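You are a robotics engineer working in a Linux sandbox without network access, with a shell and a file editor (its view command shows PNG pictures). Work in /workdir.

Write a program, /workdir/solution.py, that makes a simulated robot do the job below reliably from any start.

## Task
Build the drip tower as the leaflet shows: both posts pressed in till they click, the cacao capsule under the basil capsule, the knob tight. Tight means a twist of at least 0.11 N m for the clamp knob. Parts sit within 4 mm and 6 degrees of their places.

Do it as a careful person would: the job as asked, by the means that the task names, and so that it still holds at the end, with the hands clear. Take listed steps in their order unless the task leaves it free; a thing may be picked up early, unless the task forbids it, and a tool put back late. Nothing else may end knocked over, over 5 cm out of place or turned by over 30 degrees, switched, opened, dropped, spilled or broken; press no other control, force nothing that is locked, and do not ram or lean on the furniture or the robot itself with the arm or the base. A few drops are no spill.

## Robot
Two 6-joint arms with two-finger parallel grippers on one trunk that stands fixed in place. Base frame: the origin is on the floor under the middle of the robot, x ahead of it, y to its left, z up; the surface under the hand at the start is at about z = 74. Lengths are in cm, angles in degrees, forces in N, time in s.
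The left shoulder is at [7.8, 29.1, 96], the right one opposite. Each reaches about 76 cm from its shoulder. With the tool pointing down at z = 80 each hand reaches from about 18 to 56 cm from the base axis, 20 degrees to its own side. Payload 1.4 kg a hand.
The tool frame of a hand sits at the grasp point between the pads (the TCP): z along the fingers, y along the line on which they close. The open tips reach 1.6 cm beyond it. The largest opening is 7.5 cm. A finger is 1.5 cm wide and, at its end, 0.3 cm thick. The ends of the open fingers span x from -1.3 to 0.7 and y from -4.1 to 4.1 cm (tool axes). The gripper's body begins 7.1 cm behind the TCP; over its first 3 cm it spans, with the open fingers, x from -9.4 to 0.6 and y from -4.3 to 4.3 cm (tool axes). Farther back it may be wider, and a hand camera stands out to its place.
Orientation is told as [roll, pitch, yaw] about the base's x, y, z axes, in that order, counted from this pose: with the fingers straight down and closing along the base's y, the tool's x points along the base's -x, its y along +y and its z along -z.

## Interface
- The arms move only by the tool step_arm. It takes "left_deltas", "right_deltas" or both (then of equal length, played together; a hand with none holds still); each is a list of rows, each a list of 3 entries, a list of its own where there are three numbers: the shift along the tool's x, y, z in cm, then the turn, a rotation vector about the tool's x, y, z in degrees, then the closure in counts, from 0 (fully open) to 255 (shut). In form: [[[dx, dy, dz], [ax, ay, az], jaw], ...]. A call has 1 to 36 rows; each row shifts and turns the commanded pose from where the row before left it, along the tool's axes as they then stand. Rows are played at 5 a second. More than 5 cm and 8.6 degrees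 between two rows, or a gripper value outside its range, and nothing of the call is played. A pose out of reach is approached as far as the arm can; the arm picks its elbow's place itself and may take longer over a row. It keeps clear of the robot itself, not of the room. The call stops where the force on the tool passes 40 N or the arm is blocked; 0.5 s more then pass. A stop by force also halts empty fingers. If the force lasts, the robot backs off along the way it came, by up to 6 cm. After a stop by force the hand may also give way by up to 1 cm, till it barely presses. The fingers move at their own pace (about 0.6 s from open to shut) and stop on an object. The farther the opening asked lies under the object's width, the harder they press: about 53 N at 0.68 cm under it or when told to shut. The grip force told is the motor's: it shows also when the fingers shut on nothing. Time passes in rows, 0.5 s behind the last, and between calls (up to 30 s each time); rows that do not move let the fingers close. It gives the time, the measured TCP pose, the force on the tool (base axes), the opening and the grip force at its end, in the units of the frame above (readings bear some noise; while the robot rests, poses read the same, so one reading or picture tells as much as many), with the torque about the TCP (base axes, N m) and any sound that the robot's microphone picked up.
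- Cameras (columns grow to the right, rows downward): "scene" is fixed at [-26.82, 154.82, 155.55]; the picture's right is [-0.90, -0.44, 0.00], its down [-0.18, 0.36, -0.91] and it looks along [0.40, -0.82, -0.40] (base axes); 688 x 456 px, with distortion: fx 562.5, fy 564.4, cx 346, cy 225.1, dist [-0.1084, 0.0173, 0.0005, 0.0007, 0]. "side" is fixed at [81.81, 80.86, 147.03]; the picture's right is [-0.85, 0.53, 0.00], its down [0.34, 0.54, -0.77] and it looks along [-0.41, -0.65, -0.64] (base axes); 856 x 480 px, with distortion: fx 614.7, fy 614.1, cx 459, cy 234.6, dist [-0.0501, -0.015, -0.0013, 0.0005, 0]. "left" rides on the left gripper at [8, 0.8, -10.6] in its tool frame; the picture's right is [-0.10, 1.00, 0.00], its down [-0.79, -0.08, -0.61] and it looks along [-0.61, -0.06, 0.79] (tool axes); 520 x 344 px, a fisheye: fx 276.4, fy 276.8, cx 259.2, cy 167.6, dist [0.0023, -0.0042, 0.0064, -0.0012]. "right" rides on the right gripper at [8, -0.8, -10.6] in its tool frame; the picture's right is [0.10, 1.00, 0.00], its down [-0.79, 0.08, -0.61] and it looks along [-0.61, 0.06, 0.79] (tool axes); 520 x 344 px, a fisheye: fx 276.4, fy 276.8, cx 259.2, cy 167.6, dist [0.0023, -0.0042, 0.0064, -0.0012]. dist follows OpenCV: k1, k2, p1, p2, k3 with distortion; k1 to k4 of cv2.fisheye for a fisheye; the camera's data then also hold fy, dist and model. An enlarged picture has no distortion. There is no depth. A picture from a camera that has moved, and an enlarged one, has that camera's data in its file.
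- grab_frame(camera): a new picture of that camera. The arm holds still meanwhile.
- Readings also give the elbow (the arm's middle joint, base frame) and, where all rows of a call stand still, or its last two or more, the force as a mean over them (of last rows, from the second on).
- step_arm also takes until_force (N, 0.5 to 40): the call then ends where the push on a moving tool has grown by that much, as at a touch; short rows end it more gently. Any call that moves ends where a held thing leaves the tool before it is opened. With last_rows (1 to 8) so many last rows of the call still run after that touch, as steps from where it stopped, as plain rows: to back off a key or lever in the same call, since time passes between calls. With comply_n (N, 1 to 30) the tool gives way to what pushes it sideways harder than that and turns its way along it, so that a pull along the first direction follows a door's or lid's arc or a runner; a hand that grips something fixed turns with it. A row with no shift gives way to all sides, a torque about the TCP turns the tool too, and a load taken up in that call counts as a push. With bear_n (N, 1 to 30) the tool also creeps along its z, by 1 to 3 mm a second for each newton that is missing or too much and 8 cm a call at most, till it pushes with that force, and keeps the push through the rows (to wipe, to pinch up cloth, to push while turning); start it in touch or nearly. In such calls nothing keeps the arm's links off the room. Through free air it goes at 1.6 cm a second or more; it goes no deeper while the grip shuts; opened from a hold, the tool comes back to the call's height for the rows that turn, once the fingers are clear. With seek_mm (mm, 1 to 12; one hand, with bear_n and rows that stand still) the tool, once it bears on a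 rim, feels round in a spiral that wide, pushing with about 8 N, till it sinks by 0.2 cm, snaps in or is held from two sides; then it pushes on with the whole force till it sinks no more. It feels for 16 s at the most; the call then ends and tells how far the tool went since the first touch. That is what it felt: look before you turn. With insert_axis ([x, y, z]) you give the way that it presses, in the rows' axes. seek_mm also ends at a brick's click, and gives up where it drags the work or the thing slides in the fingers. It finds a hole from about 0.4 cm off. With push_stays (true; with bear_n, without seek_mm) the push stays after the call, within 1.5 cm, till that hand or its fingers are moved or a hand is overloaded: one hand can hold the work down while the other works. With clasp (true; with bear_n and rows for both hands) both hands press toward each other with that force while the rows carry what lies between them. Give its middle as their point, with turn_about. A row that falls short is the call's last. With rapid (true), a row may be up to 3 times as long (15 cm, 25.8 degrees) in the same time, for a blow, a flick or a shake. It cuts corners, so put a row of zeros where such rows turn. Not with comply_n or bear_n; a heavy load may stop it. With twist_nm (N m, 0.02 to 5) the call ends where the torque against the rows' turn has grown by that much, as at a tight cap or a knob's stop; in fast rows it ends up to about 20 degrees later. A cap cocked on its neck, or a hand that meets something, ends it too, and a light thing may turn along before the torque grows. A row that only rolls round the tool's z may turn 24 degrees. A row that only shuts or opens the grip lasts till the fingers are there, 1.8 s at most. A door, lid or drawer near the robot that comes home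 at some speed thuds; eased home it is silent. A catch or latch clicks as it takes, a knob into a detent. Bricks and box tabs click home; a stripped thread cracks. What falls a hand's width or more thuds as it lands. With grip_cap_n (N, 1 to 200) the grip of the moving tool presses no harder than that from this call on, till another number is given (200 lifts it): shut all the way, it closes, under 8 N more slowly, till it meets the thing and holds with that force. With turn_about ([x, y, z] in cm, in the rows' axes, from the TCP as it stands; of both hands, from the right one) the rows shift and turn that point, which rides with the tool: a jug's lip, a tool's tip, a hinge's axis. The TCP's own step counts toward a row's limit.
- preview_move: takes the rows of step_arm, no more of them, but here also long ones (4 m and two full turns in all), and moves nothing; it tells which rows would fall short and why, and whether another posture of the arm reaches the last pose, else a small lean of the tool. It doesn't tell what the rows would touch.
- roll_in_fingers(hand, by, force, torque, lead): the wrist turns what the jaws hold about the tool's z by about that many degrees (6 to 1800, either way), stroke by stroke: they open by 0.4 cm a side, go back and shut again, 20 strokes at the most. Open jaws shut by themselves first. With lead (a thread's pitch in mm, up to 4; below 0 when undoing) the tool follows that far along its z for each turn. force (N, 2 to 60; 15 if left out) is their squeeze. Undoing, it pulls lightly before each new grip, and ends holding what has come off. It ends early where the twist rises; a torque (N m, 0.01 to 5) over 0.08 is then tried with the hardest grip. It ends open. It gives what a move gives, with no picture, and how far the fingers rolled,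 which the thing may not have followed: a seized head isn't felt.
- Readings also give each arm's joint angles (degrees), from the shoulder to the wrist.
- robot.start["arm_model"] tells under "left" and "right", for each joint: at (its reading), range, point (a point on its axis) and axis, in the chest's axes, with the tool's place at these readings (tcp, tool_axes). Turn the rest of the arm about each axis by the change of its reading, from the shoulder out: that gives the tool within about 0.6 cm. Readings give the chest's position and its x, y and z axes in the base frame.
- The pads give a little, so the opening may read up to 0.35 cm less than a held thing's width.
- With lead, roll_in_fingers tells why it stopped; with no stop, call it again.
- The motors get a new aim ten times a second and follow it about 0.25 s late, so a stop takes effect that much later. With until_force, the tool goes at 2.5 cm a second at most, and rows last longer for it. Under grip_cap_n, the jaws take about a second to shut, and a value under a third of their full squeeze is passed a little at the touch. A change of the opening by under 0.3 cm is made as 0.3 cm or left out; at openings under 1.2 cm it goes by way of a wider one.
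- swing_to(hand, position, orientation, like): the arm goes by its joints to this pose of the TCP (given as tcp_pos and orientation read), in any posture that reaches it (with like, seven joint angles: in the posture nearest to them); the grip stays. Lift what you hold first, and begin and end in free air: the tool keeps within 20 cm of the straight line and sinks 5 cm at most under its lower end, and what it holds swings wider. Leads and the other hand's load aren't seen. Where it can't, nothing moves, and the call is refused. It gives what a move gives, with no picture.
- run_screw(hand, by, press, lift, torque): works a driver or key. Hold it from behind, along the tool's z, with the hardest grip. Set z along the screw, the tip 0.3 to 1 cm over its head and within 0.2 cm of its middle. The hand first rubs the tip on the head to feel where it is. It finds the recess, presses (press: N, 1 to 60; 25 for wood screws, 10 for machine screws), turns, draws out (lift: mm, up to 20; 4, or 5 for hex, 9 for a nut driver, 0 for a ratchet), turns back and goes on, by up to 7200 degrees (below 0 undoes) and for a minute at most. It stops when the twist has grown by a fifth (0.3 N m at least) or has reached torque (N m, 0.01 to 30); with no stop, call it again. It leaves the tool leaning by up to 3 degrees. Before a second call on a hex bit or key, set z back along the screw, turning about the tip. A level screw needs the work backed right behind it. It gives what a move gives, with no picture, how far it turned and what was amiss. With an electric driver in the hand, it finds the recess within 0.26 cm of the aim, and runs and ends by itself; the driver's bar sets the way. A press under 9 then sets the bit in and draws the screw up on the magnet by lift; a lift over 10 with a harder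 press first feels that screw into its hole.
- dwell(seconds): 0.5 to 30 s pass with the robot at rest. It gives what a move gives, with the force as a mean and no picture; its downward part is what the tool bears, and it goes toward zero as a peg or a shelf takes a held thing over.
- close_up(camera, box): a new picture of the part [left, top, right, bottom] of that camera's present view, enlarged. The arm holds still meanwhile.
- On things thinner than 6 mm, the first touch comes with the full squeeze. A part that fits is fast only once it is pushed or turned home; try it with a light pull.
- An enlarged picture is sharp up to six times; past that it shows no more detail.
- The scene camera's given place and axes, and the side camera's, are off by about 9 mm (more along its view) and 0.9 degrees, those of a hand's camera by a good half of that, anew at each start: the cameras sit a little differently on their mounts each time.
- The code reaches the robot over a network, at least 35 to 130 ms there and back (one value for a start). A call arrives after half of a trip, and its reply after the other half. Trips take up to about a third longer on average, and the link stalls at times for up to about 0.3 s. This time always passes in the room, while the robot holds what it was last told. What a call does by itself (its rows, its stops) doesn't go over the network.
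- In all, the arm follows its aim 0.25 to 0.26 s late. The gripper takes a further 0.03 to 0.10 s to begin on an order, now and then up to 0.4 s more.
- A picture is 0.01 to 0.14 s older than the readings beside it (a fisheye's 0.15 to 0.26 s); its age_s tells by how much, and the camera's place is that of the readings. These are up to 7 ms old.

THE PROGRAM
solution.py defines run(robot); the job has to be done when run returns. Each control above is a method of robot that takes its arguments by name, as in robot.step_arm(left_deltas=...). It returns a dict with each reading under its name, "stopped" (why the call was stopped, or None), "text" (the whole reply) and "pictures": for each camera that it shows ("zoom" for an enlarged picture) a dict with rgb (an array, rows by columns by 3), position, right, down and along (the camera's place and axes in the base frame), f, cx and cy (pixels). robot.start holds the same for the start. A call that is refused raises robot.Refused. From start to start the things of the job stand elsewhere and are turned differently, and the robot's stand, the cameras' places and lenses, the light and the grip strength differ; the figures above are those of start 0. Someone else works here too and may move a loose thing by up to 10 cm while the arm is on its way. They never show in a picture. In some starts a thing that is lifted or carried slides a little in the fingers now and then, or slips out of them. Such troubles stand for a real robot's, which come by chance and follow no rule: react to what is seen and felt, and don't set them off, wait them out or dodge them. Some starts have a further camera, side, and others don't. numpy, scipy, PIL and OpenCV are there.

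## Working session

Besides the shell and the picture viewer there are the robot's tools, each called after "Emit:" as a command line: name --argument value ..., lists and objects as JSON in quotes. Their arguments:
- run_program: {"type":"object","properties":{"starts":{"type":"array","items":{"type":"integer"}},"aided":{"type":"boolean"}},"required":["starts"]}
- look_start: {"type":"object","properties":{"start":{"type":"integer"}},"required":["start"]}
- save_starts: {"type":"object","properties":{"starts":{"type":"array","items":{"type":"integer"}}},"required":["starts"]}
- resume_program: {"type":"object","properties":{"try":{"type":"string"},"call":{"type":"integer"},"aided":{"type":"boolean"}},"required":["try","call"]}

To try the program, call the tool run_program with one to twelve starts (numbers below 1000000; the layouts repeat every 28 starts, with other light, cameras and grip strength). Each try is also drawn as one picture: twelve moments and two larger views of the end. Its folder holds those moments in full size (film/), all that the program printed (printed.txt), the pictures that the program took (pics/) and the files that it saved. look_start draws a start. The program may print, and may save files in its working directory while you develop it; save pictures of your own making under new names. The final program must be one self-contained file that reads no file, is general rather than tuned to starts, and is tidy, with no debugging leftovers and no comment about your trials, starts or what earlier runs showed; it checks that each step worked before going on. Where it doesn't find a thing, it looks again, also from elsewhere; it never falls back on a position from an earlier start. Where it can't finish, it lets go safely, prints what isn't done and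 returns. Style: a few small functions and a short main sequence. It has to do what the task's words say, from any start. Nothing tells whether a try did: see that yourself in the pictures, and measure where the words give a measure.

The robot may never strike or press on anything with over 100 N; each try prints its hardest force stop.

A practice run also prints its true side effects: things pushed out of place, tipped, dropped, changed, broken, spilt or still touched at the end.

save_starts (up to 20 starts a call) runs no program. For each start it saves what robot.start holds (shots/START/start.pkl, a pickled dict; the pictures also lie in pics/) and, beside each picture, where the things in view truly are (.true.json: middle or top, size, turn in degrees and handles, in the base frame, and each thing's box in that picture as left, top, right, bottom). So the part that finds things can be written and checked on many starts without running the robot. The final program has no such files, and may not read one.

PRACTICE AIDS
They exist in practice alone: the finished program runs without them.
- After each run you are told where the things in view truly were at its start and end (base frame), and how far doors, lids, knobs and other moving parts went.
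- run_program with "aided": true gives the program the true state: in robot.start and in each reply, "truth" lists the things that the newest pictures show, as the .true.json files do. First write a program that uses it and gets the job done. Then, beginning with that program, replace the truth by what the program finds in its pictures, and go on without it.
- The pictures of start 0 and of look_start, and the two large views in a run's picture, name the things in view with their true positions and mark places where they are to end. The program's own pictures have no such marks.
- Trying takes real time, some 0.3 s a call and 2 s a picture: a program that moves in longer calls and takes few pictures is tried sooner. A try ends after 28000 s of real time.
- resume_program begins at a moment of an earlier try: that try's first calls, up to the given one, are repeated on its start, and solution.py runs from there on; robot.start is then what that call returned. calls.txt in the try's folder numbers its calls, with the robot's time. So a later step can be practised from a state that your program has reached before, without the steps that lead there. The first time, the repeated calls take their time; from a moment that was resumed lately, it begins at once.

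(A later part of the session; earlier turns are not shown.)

```bash
cd /workdir; ls; ls src dev; wc -l src/*.py; cat dev/dry.py; cat dev/t42.py
```

```text
dev
pics
runs
shots
solution.py
src
start0
tmp
dev:
__pycache__
armmodel.py
ba.pkl
ba.py
bench.py
bot2.py
build.py
cal4.py
cfg.json
dry.py
ed.py
fing.py
geo.py
harness.py
kin.py
kin0.py
lay2.py
layouts.py
lg
lib.py
mem.py
mem2.py
mont.py
mv.py
off.py
parts0.py
ph.py
ph2.py
ph3.py
raw.py
rec.py
s1.py
s2.py
s3.py
s4.py
sba.py
t1.py
t10.py
t11.py
t12.py
t13.py
t14.py
t15.py
t16.py
t17.py
t18.py
t19.py
t2.py
t20.py
t20b.py
t21.py
t22.py
t23.py
t24.py
t25.py
t3.py
t30.py
t31.py
t32.py
t33.py
t34.py
t35.py
t36.py
t37.py
t38.py
t39.py
t4.py
t40.py
t41.py
t42.py
t5.py
t6.py
t7.py
t8.py
t9.py
view.py
x_drop.py
x_knob.py
x_photo.py
x_sunk.py

src:
a_math.py
b_shapes.py
c_parts.py
d_world.py
e_vision.py
f_scene.py
g_arm.py
h_find.py
i_look.py
j_grasp.py
k_handle.py
l_base.py
l_pull.py
m_build.py
z_main.py
   152 src/a_math.py
   169 src/b_shapes.py
    78 src/c_parts.py
   164 src/d_world.py
   193 src/e_vision.py
   171 src/f_scene.py
   221 src/g_arm.py
   282 src/h_find.py
   116 src/i_look.py
   133 src/j_grasp.py
   163 src/k_handle.py
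   156 src/l_base.py
    96 src/l_pull.py
   211 src/m_build.py
    94 src/z_main.py
  2399 total
"""planning only: perfect robot, no vision"""
from off import *
import traceback,os
class Fake:
    Refused=KeyError
    def __init__(s,start): s.start=start; s.n=0
def setup(n):
    st=pickle.load(open(f'/workdir/shots/{n}/start.pkl','rb')); sc=Scene(); R=Fake(st); arms=[Arm(R,sc,k) for k in('left','right')]; tr=truth(n)
    for k,t in tr.items():
        T=tpose(t)
        if k==RESERVOIR and t['tilt']>5:
            near=min((x for x in tr if x!=k),key=lambda x:norm(np.subtract(tr[x]['centre'],t['centre']))); d=np.subtract(tr[near]['centre'],t['centre'])
            W=turn(Z,np.degrees(np.arctan2(d[1],d[0])) if t['tilt']<50 else float(os.environ.get('YAW',200)))@turn(Y,t['tilt']); T=shift(*(np.array(t['centre'])-apply(W,SHAPES[k].bounds[0]))[:2],74-apply(W,SHAPES[k].skin)[:,2].min())@W
        sc[k].put(T,np.zeros(6))
    d=np.subtract(tr[NEEDLE]['centre'],tr[LONG_POST]['centre'])
    sc[POST_RACK].put(shift(*tr[SHORT_POST]['centre'][:2],74)@turn(Z,np.degrees(np.arctan2(d[1],d[0]))),np.zeros(6))
    sc[FUNNEL_RACK].put(shift(*tr[FUNNEL]['centre'][:2],74)@turn(Z,tr[FUNNEL]['yaw']),np.zeros(6))
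    for a in arms: a.q=a.command=a.joints_for(a.home)
    return sc
def play(s,path,**k):
    s.robot.n+=1; s.command=path[-1]; s.q=path[-1]-s.bias; s.width=s.opening if s.opening>0 else s.want
    if k.get('twist_nm'): s.scene[KNOB].T=seat(s.scene,LEAFLET[11]); raise Stopped('torque')
Arm.rest=lambda s,t:None
Arm.play=play
SL=Arm.slide; Arm.slide=lambda s,T,step=1,load=0:(SL(s,T,step),setattr(s.scene,'clicked',s.scene.clicked or np.any(load)))
PU=Arm.push; Arm.push=lambda s,T,load,step=1:(PU(s,T,0*load,step),setattr(s.scene,'clicked',True))
m.sight=lambda *a:None; m.look_from_both_sides=lambda *a:(True,True)
out=[]
m.shows_at_seat=lambda sc,st,P:(sc[st.name].put(seat(sc,st),np.zeros(6)),True)[1]
m.print=lambda *a:out[-1:]==['!!'+' '.join(a)] or out.append('!!'+' '.join(a))
PD=m.put_down

m.lower=lambda a,P,*x:(a.slide(P@inv(a.held.T)),0)[1]
def wrapf(name,f):
    g=getattr(m,name)
    def w(*a,**k): f(*a,**k); return g(*a,**k)
    setattr(m,name,w)
def ft(th,g):
    out.append(f"{th.name.split()[0 if th.name in(CACAO,BASIL,LONG_POST,SHORT_POST,SMALL_ARM,LARGE_ARM) else -1][:5]}:{g.arm.name[0]}{180-lean(g.T):.0f}({g.cost:.0f})")
wrapf('take',ft); wrapf('reach_for',lambda t,g:setattr(g.arm,'want',g.width)); wrapf('put_down',lambda a,P:out.append(f'>({P[0,3]:.0f},{P[1,3]:.0f})')); wrapf('drag',lambda b,h,w:(setattr(h.arm,'want',h.width),out.append(f'drag:{h.arm.name[0]}{180-lean(h.T):.0f}w{h.width}x{len(w)}{w[-1].round()}')))
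wrapf('pull',lambda t,a,T,mv:(setattr(a,'want',0),out.append(f'PULL:{t.name.split()[-1]}:{a.name[0]}{180-lean(T):.0f}{mv[:2].round(1)}')))
m.search=lambda sc,t:setattr(t,'known',True)
if __name__=='__main__':
  for n in map(int,sys.argv[1:]):
    sc=setup(n); out.clear(); t=time.time()
    try:
        m.build(sc); m.withdraw(sc)
    except Trouble as e: out.append('FAIL '+str(e)+' @'+'/'.join(f.name for f in traceback.extract_tb(e.__traceback__)[3:]))
    print(n,f'{time.time()-t:.0f}s',*out,flush=True)
from dry import *
import harness as H
for run,ck in [a.split(':') for a in sys.argv[1:]]:
    sc=H.restore(m,glob.glob(f'/workdir/runs/{run}/ck_{ck}_*.pkl')[0],Fake(None)); out.clear(); t=time.time()
    for a in sc.arms: a.bias=np.zeros(6); a.q=a.command
    try: m.build(sc); m.withdraw(sc)
    except Trouble as e: out.append('FAIL '+str(e))
    print(run,ck,f'{time.time()-t:.0f}s',*out,flush=True)
```

```bash
cd /workdir/src; cat a_math.py b_shapes.py c_parts.py d_world.py
```

```text
"""Builds the drip tower with both arms, guided by the two hand cameras.

One Kalman filter holds the pose of every part and the errors of both arms; it is fed by fitting the parts'
edges to pictures. Lengths are in cm, angles in degrees, forces in N. Poses are 4x4 matrices.
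"""
import itertools
import re
from collections import namedtuple
from contextlib import contextmanager, suppress
from functools import cached_property, lru_cache

import cv2
import numpy as np
from scipy.sparse.csgraph import dijkstra
from scipy.spatial import ConvexHull
from scipy.spatial.transform import Rotation

inv, norm = np.linalg.inv, np.linalg.norm
X, Y, Z = range(3)
UP = np.array([0, 0, 1.0])
TABLE = 74.0
DEG = np.pi / 180


class Trouble(Exception):
    """A step did not work."""


# ---------------------------------------------------------------- poses

def shift(x=0.0, y=0.0, z=0.0):
    T = np.zeros(np.broadcast(x, y, z).shape + (4, 4)) + np.eye(4)
    T[..., X, 3], T[..., Y, 3], T[..., Z, 3] = x, y, z
    return T


def turn(axis, degrees):
    a, i, j = np.radians(degrees), (axis + 1) % 3, (axis + 2) % 3
    T = np.zeros(np.shape(a) + (4, 4)) + np.eye(4)
    T[..., i, i] = T[..., j, j] = np.cos(a)
    T[..., j, i], T[..., i, j] = np.sin(a), -np.sin(a)
    return T


def pose(R, p):
    T = shift(*p)
    T[:3, :3] = R
    return T


def twist(d):
    """The pose made of the shift d[:3] and the rotation vector d[3:] (radians)."""
    return pose(Rotation.from_rotvec(d[3:]).as_matrix(), d[:3])


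def between(A, B):
    """The twist that takes pose A to pose B, in A's axes."""
    D = inv(A) @ B
    return np.concatenate([D[..., :3, 3], Rotation.from_matrix(D[..., :3, :3]).as_rotvec()], -1)


def apply(T, points):
    return points @ np.swapaxes(T[..., :3, :3], -1, -2) + (T[:3, 3] if T.ndim == 2 else T[..., None, :3, 3])


def adjoint(T):
    """Maps a twist in T's axes to one in the base frame."""
    R = T[:3, :3]
    return np.block([[R, np.cross(T[:3, 3], R.T).T], [np.zeros((3, 3)), R]])


def heading(T):
    return np.degrees(np.arctan2(T[..., Y, X], T[..., X, X]))


def lean(T):
    return np.degrees(np.arccos(np.clip(T[..., Z, Z], -1, 1)))


def wrap(degrees, period=360):
    return (degrees + period / 2) % period - period / 2


def spread(sideways, up, tilt, yaw):
    """Standard deviations of a pose, from cm and degrees."""
    return np.array([sideways, sideways, up, tilt * DEG, tilt * DEG, yaw * DEG])


def pointing(azimuth, tilt):
    """A tool that points down, leaning forward by tilt toward azimuth."""
    return turn(Z, azimuth) @ turn(Y, 180 - np.asarray(tilt, float))


# ---------------------------------------------------------------- kinematics of one arm (side: left 1, right -1)

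LOWER = np.array([-148, -88, 18, -88, 2, -118.])
UPPER = np.array([173, 118, 175, 88, 178, 118.])
JOINT_AXES = (Z, Y, Y, Y, X, Z)
UPPER_ARM, FOREARM, WRIST_LINK, ELBOW_BEND = 26.4, 25.225, 7.4, 13.77
WRIST_TO_TOOL = shift(4.4, 0, 16.63)


def shoulder(side):
    return shift(6, 30 * side, 96)


def senses(side):
    return np.array([-side, 1, 1, 1, -side, -side])


def links(side, q):
    """The frames behind the six joints and the tool's frame, seen from the shoulder."""
    angles = (q - [0, 0, ELBOW_BEND, -ELBOW_BEND, 90, 0]) * senses(side)
    steps = shift(), shift(2), shift(z=UPPER_ARM), shift(z=FOREARM), shift(z=WRIST_LINK), shift()
    frames = [np.eye(4)]
    for j, (step, axis) in enumerate(zip(steps, JOINT_AXES)):
        frames.append(frames[-1] @ step @ turn(axis, angles[..., j]))
    return np.stack(frames[1:] + [frames[-1] @ WRIST_TO_TOOL], -3)


def joint_lines(side, frames):
    """A point on each joint's axis, and the axis."""
    axes = np.stack([frames[..., j, :3, axis] for j, axis in enumerate(JOINT_AXES)], -2)
    return frames[..., :6, :3, 3], axes * senses(side)[:, None]


def solve_joints(side, T):
    """The joint angles for the tool pose T seen from the shoulder; nan where it is out of reach."""
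    x, y, z = np.moveaxis((T @ inv(WRIST_TO_TOOL))[..., :3, 3], -1, 0)
    swing = np.arctan2(y, x)
    M = turn(Z, -np.degrees(swing)) @ T
    pitch = np.arctan2(M[..., X, Z], M[..., Z, Z]) % (2 * np.pi)
    r, z = np.hypot(x, y) - 2 - WRIST_LINK * np.sin(pitch), z - WRIST_LINK * np.cos(pitch)
    k = (r * r + z * z - UPPER_ARM ** 2 - FOREARM ** 2) / (2 * UPPER_ARM * FOREARM)
    elbow = np.arccos(np.where(np.abs(k) <= 1, k, np.nan))
    lift = np.arctan2(r, z) - np.arctan2(FOREARM * np.sin(elbow), UPPER_ARM + FOREARM * np.cos(elbow))
    angles = np.stack([swing, lift, elbow, pitch - lift - elbow, -np.arcsin(np.clip(M[..., Y, Z], -1, 1)),
                       np.arctan2(M[..., Y, X], M[..., Y, Y])], -1)
    return np.degrees(angles) * senses(side) + [0, 0, ELBOW_BEND, -ELBOW_BEND, 90, 0]


def joint_room(q):
    """How far the joints are from their limits, negative where q can't be reached; 1 cm of reach counts as 8 degrees."""
    reserve = (UPPER_ARM + FOREARM) * (1 - np.cos((q[..., 2] - ELBOW_BEND) * DEG / 2))
    return np.nan_to_num(np.minimum(np.minimum(q - LOWER, UPPER - q).min(-1), 8 * reserve), nan=-99)


def gravity_levers(side, q):
    """The lever of the hand's weight about each joint, in units of 30 cm."""
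    frames = links(side, q)
    points, axes = joint_lines(side, frames)
    return -np.cross(axes, (frames[..., 5, :, :] @ shift(z=7))[..., None, :3, 3] - points)[..., Z] / 30


# ---------------------------------------------------------------- shapes

def corners(width, depth, z, x=0.0):
    return np.array([[x + i * width / 2, j * depth / 2, z] for i, j in ((1, 1), (-1, 1), (-1, -1), (1, -1))])


def ring(radius, z, x=0.0, count=20):
    a = np.arange(count) * 2 * np.pi / count
    return np.c_[x + radius * np.cos(a), radius * np.sin(a), np.full(count, z)]


class Solid:
    """The convex hull of some cross-sections, perhaps with an upright bore at x."""

    def __init__(self, sections, bore=0.0, x=0.0):
        self.sections, self.vertices, self.bore, self.x = np.array(sections), np.vstack(sections), bore, x
        planes = ConvexHull(self.vertices).equations
        self.planes = planes[np.unique(planes.round(3), axis=0, return_index=True)[1]]
        self.middle = (self.vertices.min(0) + self.vertices.max(0)) / 2
        self.radius = norm(self.vertices - self.middle, axis=1).max()

    def distance(self, points):
        outside = (points @ self.planes[:, :3].T + self.planes[:, 3]).max(1)
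        return np.maximum(outside, self.bore - np.hypot(points[:, X] - self.x, points[:, Y])) if self.bore else outside

    def hides(self, points, eye, grow):
        """Which lines of sight from the points to the eye pass through the solid, grown by a margin."""
        rays, hidden = eye - points, np.zeros(len(points), bool)
        nearest = np.clip(((self.middle - points) * rays).sum(1) / (rays * rays).sum(1), 0, 1)
        close = norm(points + nearest[:, None] * rays - self.middle, axis=1) < self.radius + abs(grow)
        if close.any():
            points, rays = points[close], rays[close]
            slope = rays @ self.planes[:, :3].T + 1e-12
            t = (grow - self.planes[:, 3] - points @ self.planes[:, :3].T) / slope
            ends = np.where(slope < 0, t, 0).max(1).clip(0), np.where(slope > 0, t, 1).min(1).clip(None, 1)
            off_axis = np.max([norm((points + t[:, None] * rays)[:, :2] - [self.x, 0], axis=1) for t in ends], 0)
            hidden[close] = (ends[0] < ends[1]) & (off_axis > (self.bore - grow if self.bore else -1))
        return hidden


class Shape:
    """A thing's sharp edges (points with directions), round walls and solids, in its own frame.

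    symmetry tells in how many turns about its z it looks the same; 24 stands for a round thing.
    faint scales the contrast that is asked of its edges; they look sharp at up to detail pixels per cm.
    """

    def __init__(self, symmetry=24, faint=1.0, detail=55):
        self.points, self.directions, self.faces = np.zeros((0, 3)), np.zeros((0, 3)), np.zeros((0, 2, 3))
        self.walls, self.solids, self.symmetry, self.faint, self.detail = [], [], symmetry, faint, detail

    def edge(self, points, directions, faces=0):
        """An edge that is given the normals of its two faces shows only where it is part of the silhouette."""
        self.points = np.vstack([self.points, points])
        self.directions = np.vstack([self.directions, np.broadcast_to(directions, points.shape)])
        self.faces = np.vstack([self.faces, np.broadcast_to(faces, (len(points), 2, 3))])
        return self

    def line(self, a, b, count=8):
        a, b = np.array(a, float), np.array(b, float)
        return self.edge(a + np.outer(np.linspace(.12, .88, count), b - a), (b - a) / norm(b - a))

    def circle(self, radius, z, x=0.0, slopes=()):
        count = 4 * int(3 + 2.3 * radius)
        faces = np.stack([ring(np.sin(a), -np.cos(a), 0, count) for a in slopes], 1) if len(slopes) else 0
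        return self.edge(ring(radius, z, x, count), np.cross([0, 0, 1], ring(1, 0, 0, count)), faces)

    def rectangle(self, width, depth, z, x=0.0, count=8):
        c = corners(width, depth, z, x)
        for i in range(4):
            self.line(c[i], c[i - 1], count)
        return self

    def solid(self, *sections, **options):
        self.solids.append(Solid(sections, **options))
        return self

    def block(self, width, depth, low, high, x=0.0, count=8, ends=(1, 1), uprights=None, bore=0.0, at=0.0):
        foot, top = corners(width, depth, low, x), corners(width, depth, high, x)
        for a, b in zip(foot, top):
            self.line(a, b, uprights or max(3, count // 2))
        for z in np.compress(ends, (low, high)):
            self.rectangle(width, depth, z, x, count)
        return self.solid(foot, top, bore=bore, x=at)

    def lathe(self, *profile, sharp=(), joined=(), x=0.0, bore=0.0, pitch=.4):
        """A round convex body; profile lists its rims (radius, z) upward. Sharp ones show as lines, joined ones never."""
        slopes = np.r_[0, np.arctan2(*np.diff(profile, axis=0).T[::-1]), np.pi]
        for i, (radius, z) in enumerate(profile):
            if i not in joined:
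                self.circle(radius, z, x, () if i in sharp else slopes[i:i + 2])
        self.walls += [(x, a, b, round((b[1] - a[1]) / pitch)) for a, b in zip(profile, profile[1:]) if b[1] - a[1] > pitch]
        return self.solid(*[ring(radius, z, x) for radius, z in profile], x=x, bore=bore)

    def outline(self, eye):
        """The edges and the walls' silhouettes as seen from the eye."""
        shows = np.einsum('nij,nj->ni', self.faces, eye - self.points).prod(1) <= 0
        view = Shape().edge(self.points[shows], self.directions[shows])
        for x, (r0, z0), (r1, z1), count in self.walls:
            k = (r0 + (r1 - r0) * (eye[Z] - z0) / (z1 - z0)) / np.hypot(eye[X] - x, eye[Y])
            for side in (1, -1) if abs(k) < 1 else ():
                a = np.arctan2(eye[Y], eye[X] - x) + side * np.arccos(k)
                view.line(*[(x + r * np.cos(a), r * np.sin(a), z) for r, z in ((r0, z0), (r1, z1))], count)
        return view.points, view.directions

    @cached_property
    def skin(self):
        """Points spread over the solids, for clearance checks."""
        layers = []
        for solid in self.solids:
            sections = solid.sections[:, ::1 + solid.sections.shape[1] // 20]
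            for foot, top in zip(sections, sections[1:]):
                layers += list(np.linspace(foot, top, 2 + int(norm(top[0] - foot[0]) / 2)))
        return np.unique(np.vstack(layers), axis=0)

    @cached_property
    def bounds(self):
        """The middle of a ball that holds the shape, and its radius."""
        middle = (self.skin.min(0) + self.skin.max(0)) / 2
        return middle, norm(self.skin - middle, axis=1).max()


# ---------------------------------------------------------------- the gripper, in the tool's frame

FINGER_OUTLINE = np.array([[-5, .21, -3.67], [-.73, -.01, 1.29], [.67, -.01, 1.47], [.72, .27, 1.46],
                           [.66, .78, -1.17], [.66, 2.38, -4.97]])
FINGER_SECTIONS = (1.5, -.65, .28), (-1.2, -2.9, .8), (-3.7, -5.4, 1.9), (-5, -9.4, 2.4), (-6.4, -9.4, 2.1)
PAD = shift(.05, 0, 1.1)


def camera_mount(side):
    """The hand camera's pose in the tool's frame, as drawn."""
    axes = [[-.0975 * side, -.787, -.6093], [.9952, -.077 * side, -.06 * side], [0, -.6122, .7907]]
    return pose(Rotation.from_matrix(axes).as_matrix(), (7.95, .775 * side, -10.585))


def finger_sections(width, side):
    """Cross-sections of one finger from tip to root (height, back edge and thickness in FINGER_SECTIONS)."""
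    return np.array([[[x, side * (width / 2 + y), z] for x in (.7, back) for y in (0, thick)]
                     for z, back, thick in FINGER_SECTIONS])


@lru_cache(256)
def gripper_shape(width):
    shape = Shape()
    for side in (1, -1):
        outline = (FINGER_OUTLINE + [0, width / 2, 0]) * [1, side, 1]
        for a, b, count in zip(outline, outline[1:], (12, 4, 2, 7, 10)):
            shape.line(a, b, count)
        sections = finger_sections(width, side)
        shape.solid(*sections[:2]).solid(*sections[1::2]).solid(*sections[3:])
    shape.solid(corners(10.2, 9.4, -5.9, -4.4), corners(10.2, 9.4, -9, -4.4))
    return shape.solid(ring(3.2, -9, -4.4), ring(4.5, -26, -4.4))


def gripper_balls(width):
    """Balls (middle and radius) that stand for the hand in clearance checks."""
    points = []
    for side in (1, -1):
        sections = finger_sections(width, side)
        points += [np.linspace(a, b, n, endpoint=False) for a, b, n in zip(sections, sections[1:], (4, 2, 1, 1))]
        points += [(sections[1:, :2] + sections[1:, 2:]) / 2]
    points = np.vstack([p.reshape(-1, 3) for p in points])
    body = [(x, y, -7.6, 2.1) for x in (-.9, -4.4, -7.9) for y in (-3, 0, 3)]
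    wrist = [(-4.4, 0, -11.5, 3.6), (-4.4, 0, -16.6, 4.4)]
    camera = [(.5, 0, -12.3, 1.4), (3, 0, -12.3, 1.4), (5.5, 0, -12.3, 1.6), (8.3, 0, -11.8, 2.5)]
    return np.vstack([np.c_[points, np.zeros(len(points))], body, wrist, camera])


# ---------------------------------------------------------------- the parts; z counts from a part's foot

BASE, FLASK, FUNNEL, GLASS, FILTER = 'tower base', 'small flask', 'drip funnel', 'infusion glass', 'stem filter'
CACAO, BASIL, SPREADER, KNOB = 'cacao capsule', 'basil capsule', 'drip spreader', 'clamp knob'
LONG_POST, SHORT_POST, SMALL_ARM, LARGE_ARM = 'long post', 'short post', 'small ring arm', 'large ring arm'
RESERVOIR, LID, NEEDLE = 'rum reservoir', 'reservoir lid', 'valve needle'
FUNNEL_RACK, POST_RACK = 'funnel rack', 'post rack'
CAPSULES, BEAKERS, RACKS = (CACAO, BASIL), (GLASS, RESERVOIR), (FUNNEL_RACK, POST_RACK)

RECESS_X, SOCKET_X, ARM_REACH = 3.5, -5, 8.5


def ring_arm(outer, inner):
    """The origin lies under the middle of the collar, and x points to the ring."""
    shape = Shape(1, detail=33).block(3.2, 3.2, 0, 1.59, count=5, bore=1.1).rectangle(1.96, 1.96, 1.55, count=4)
    shape.lathe((outer, 0), (outer, .98), sharp=(0, 1), x=ARM_REACH, bore=inner)
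    shape.circle(inner, 0, ARM_REACH).circle(inner + .03, .93, ARM_REACH)
    for y, z in itertools.product((-.9, .9), (0, .98)):
        shape.line((1.6, y, z), (ARM_REACH - outer, y, z))
    return shape.solid(corners(3.6, 1.8, 0, 3.3), corners(3.6, 1.8, .98, 3.3))


def beaker(radius, height, level):
    """A glass with a nozzle underneath, and a flange from that level up."""
    shape = Shape(faint=.5).lathe((.2, 0), (.5, .65), (.5, .9), joined=[2])
    shape.lathe((radius - .28, .9), (radius, 1.18), (radius, height), sharp=[2], bore=radius - .3)
    shape.lathe((radius + .39, level), (radius + .39, level + .48), bore=radius)
    return shape.circle(radius + .02, level).circle(radius + .02, level + .48)


def cover(radius, plug, hole):
    shape = Shape(faint=.7, detail=33).lathe((plug - .17, 0), (plug, .25), (plug, .6), joined=[2])
    return shape.lathe((radius, .6), (radius, 1.5), (radius - .1, 1.6), sharp=[1]).circle(hole, 1.6)


def post(peg, foot, shoulder_at, top):
    shape = Shape(4).block(2.8, 2.8, foot, shoulder_at, count=5, uprights=12)
    return shape.block(1.9, 1.9, shoulder_at, top, count=4).block(peg, peg, 0, foot, count=3, ends=(1, 0))


def capsule():
    return Shape(faint=.7).lathe((2.04, 0), (2.18, .14), (2.18, 2.17), sharp=[2]).circle(.39, 2.17)


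SHAPES = {
    BASE: Shape(1).block(20, 11.6, 0, 3, count=20, uprights=4, ends=(0, 1), bore=3.1, at=RECESS_X)
                  .rectangle(20, 11.6, 2.4, count=20).circle(3, 2.87, RECESS_X).circle(3.13, 3, RECESS_X)
                  .rectangle(1.44, 1.44, 2.98, SOCKET_X, 4),
    FLASK: Shape(faint=.4).lathe((2.72, 0), (2.89, .19), (2.89, 3.62), (1.6, 5.4), joined=[3])
                          .lathe((1.6, 5.4), (1.6, 6.5), sharp=[1], joined=[0]).circle(1.33, 6.5),
    FUNNEL: Shape(faint=.7).lathe((1.05, 0), (1.2, .28), (1.2, .9), joined=[2]).lathe((1.79, .9), (1.79, 1.2), joined=[1])
                           .lathe((1.79, 1.2), (2.5, 2.1), (2.5, 3.1), sharp=[2], joined=[0]),
    GLASS: beaker(2.6, 6.9, 3.4),
    RESERVOIR: beaker(2.9, 7.4, 3.2),
    FILTER: Shape().lathe((2.04, 0), (2.2, .16), (2.2, .36), (2.06, .5))
                   .lathe((.295, .5), (.295, 6.95), (.13, 7.25), joined=(0, 1)),
    CACAO: capsule(),
    BASIL: capsule(),
    SPREADER: cover(2.64, 2.25, .55),
    LID: cover(2.9, 2.55, .35),
    KNOB: Shape(detail=33).lathe((1.39, 0), (1.39, 1.3), joined=[1])
                          .lathe((1.45, 1.3), (1.56, 1.4), (1.56, 2.45), (1.43, 2.59), sharp=[3], joined=(0, 1)),
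    NEEDLE: Shape().lathe((.06, 0), (.24, .6), (.24, 6.4), joined=(1, 2))
                   .lathe((.78, 6.4), (.875, 6.5), (.875, 7.9), (.78, 8)),
    LONG_POST: post(1.39, 2.06, 13.57, 15.19).rectangle(1.22, 1.22, 15.17, count=4),
    SHORT_POST: post(1.11, 1.99, 10.35, 11.77).lathe((.35, 11.77), (.35, 13.07), joined=[0]),
    SMALL_ARM: ring_arm(3.48, 2.73),
    LARGE_ARM: ring_arm(3.79, 3.03),
    FUNNEL_RACK: Shape(1).block(26.04, 8.4, 0, 4.45, -10.02, 16, ends=(0, 1), uprights=5)
                        .circle(2.73, 4.45, -9.02).circle(3.02, 4.45, -18.81),
    POST_RACK: Shape(1).block(19, 5.58, 0, 4.47, count=16, ends=(0, 1), uprights=5),
}
NESTS = {  # the parts that a rack has holes for, and their poses there
    FUNNEL_RACK: {FUNNEL: shift(z=3.6), GLASS: shift(-9.02, 0, 1.05), RESERVOIR: shift(-18.81, 0, 1.25)},
    POST_RACK: {LONG_POST: shift(-6.5, 0, 2.45), SHORT_POST: shift(z=2.45), NEEDLE: shift(6.55, 0, .5)}}
RACKED = FUNNEL, LONG_POST, SHORT_POST, NEEDLE  # these come in their racks


# ---------------------------------------------------------------- the estimate of arms and things

class Belief:
    """A Kalman filter over six-vectors: small errors of poses, and joint offsets."""

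    def __init__(self):
        self.guesses, self.cov = [], np.zeros((0, 0))

    def add(self, guess, sigma):
        guess.at = slice(len(self.cov), len(self.cov) + 6)
        self.guesses.append(guess)
        self.cov = np.pad(self.cov, (0, 6))
        self.loosen(guess, sigma)
        return guess

    def loosen(self, guess, sigma):
        self.cov[guess.at, guess.at] += np.diag(np.square(sigma))

    def shake(self, things, T, sigma):
        """The things may have moved together, by sigma in level axes at the origin of T."""
        J = np.zeros((len(self.cov), 6))
        for thing in things:
            J[thing.at] = adjoint(inv(thing.pose) @ shift(*T[:3, 3])) * sigma
        self.cov += J @ J.T

    def renew(self, guess, J):
        """From now on the error of guess is J times the errors held so far."""
        rows = J @ self.cov
        self.cov[guess.at], self.cov[:, guess.at] = rows, rows.T
        self.cov[guess.at, guess.at] = rows @ J.T

    def slopes(self, *terms):
        """The 6 x n matrix that holds each (guess, 6 x 6 block) of terms in that guess's columns."""
        J = np.zeros((6, len(self.cov)))
        for guess, block in terms:
            J[:, guess.at] += block
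        return J

    @contextmanager
    def trial(self):
        """Whatever is taken to be so within the block is forgotten after it."""
        cov, states = self.cov.copy(), [dict(vars(guess)) for guess in self.guesses]
        try:
            yield
        finally:
            self.cov = cov
            for guess, state in zip(self.guesses, states):
                vars(guess).update(state)

    def update(self, residual, noise):
        """residual() gives the measured less the expected twist, and its slopes. Surprises count for less."""
        total = np.zeros(len(self.cov))
        error, J = residual()
        noise = noise * max(1, error @ np.linalg.solve(J @ self.cov @ J.T + noise, error) / 15) ** 2
        for _ in range(4):
            error, J = residual()
            gain = self.cov @ J.T @ inv(J @ self.cov @ J.T + noise)
            step = gain @ (error + J @ total) - total
            total += step
            for guess in self.guesses:
                guess.nudge(step[guess.at])
            if norm(J @ step) < .02:
                break
        self.cov -= gain @ (J @ self.cov)
        self.cov = (self.cov + self.cov.T) / 2


class Offsets:
    def __init__(self, value):
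        self.value = np.array(value, float)

    def nudge(self, step):
        self.value = self.value + step


class Frame:
    def __init__(self, T):
        self.T = T

    def nudge(self, step):
        self.T = self.T @ twist(step)


class ArmModel:
    """Where an arm's tool and camera truly are, given its joint readings q."""
    WOBBLE = spread(.06, .06, .1, .15)

    def __init__(self, belief, side):
        self.belief, self.side, self.q, self.width = belief, side, np.zeros(6), 7.5
        self.root = belief.add(Frame(shoulder(side)), spread(1.2, 1.0, .9, .9))
        self.zero = belief.add(Offsets(np.zeros(6)), [1.2, 1.2, 1.2, 3, 3, 3])
        self.sag = belief.add(Offsets([0, .37, 0, .5, 1.25, 0]), [0, .15, .15, .25, .3, 0])
        self.wobble = belief.add(Frame(np.eye(4)), self.WOBBLE)
        self.mount = belief.add(Frame(camera_mount(side)), spread(.4, .6, .45, .45))

    def set_joints(self, q):
        """The part of the error that follows no rule fades as the posture changes."""
        keep = np.exp(-np.abs(q - self.q).max() / 12)
        self.q, self.wobble.T = q, twist(keep * between(np.eye(4), self.wobble.T))
        self.belief.renew(self.wobble, self.belief.slopes((self.wobble, keep * np.eye(6))))
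        self.belief.loosen(self.wobble, self.WOBBLE * np.sqrt(1 - keep ** 2))

    def frames(self, q):
        true = q + self.zero.value + self.sag.value * gravity_levers(self.side, q)
        return self.root.T @ links(self.side, true)

    def tool_at(self, q):
        return self.frames(q)[..., 6, :, :] @ self.wobble.T

    def joints_for(self, T):
        q = solve_joints(self.side, inv(self.root.T) @ T @ inv(self.wobble.T)) - self.zero.value
        return q - self.sag.value * gravity_levers(self.side, q)

    @property
    def pose(self):
        return self.tool_at(self.q)

    @property
    def camera(self):
        return self.pose @ self.mount.T

    def slopes(self):
        points, axes = joint_lines(self.side, self.frames(self.q))
        joints = np.c_[np.cross(points, axes), axes].T * DEG
        return self.belief.slopes((self.root, adjoint(self.root.T)), (self.zero, joints),
                                  (self.sag, joints * gravity_levers(self.side, self.q)),
                                  (self.wobble, adjoint(self.pose)))

    def camera_slopes(self):
        return self.slopes() + self.belief.slopes((self.mount, adjoint(self.camera)))


class Thing(Frame):
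    """A part or a rack. Its pose T counts from the hand that holds it, else from the robot's base."""

    def __init__(self, belief, name, shape):
        super().__init__(np.eye(4))
        self.belief, self.name, self.shape, self.holder, self.known = belief, name, shape, None, False
        self.origin = None    # where it was taken from
        self.hunch = 0, None  # while it is missing: the best score that it has got, and at which pose
        belief.add(self, np.zeros(6))

    @property
    def pose(self):
        return self.holder.pose @ self.T if self.holder else self.T

    @property
    def middle(self):
        return apply(self.pose, self.shape.bounds[0])

    def slopes(self):
        return self.belief.slopes((self, adjoint(self.pose))) + (self.holder.slopes() if self.holder else 0)

    def put(self, T, sigma, like=None, holder=None):
        """Take the thing to be at T, as far off as the thing or arm named by like, and by sigma more."""
        J = (like.slopes() if like else self.belief.slopes()) - (holder.slopes() if holder else 0)
        self.belief.renew(self, adjoint(inv(T)) @ J)
        self.T, self.holder, self.known = inv(holder.pose) @ T if holder else T, holder, True
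        self.shake(sigma)

    def shake(self, sigma):
        self.belief.shake([self], shift(*self.middle), sigma)
```

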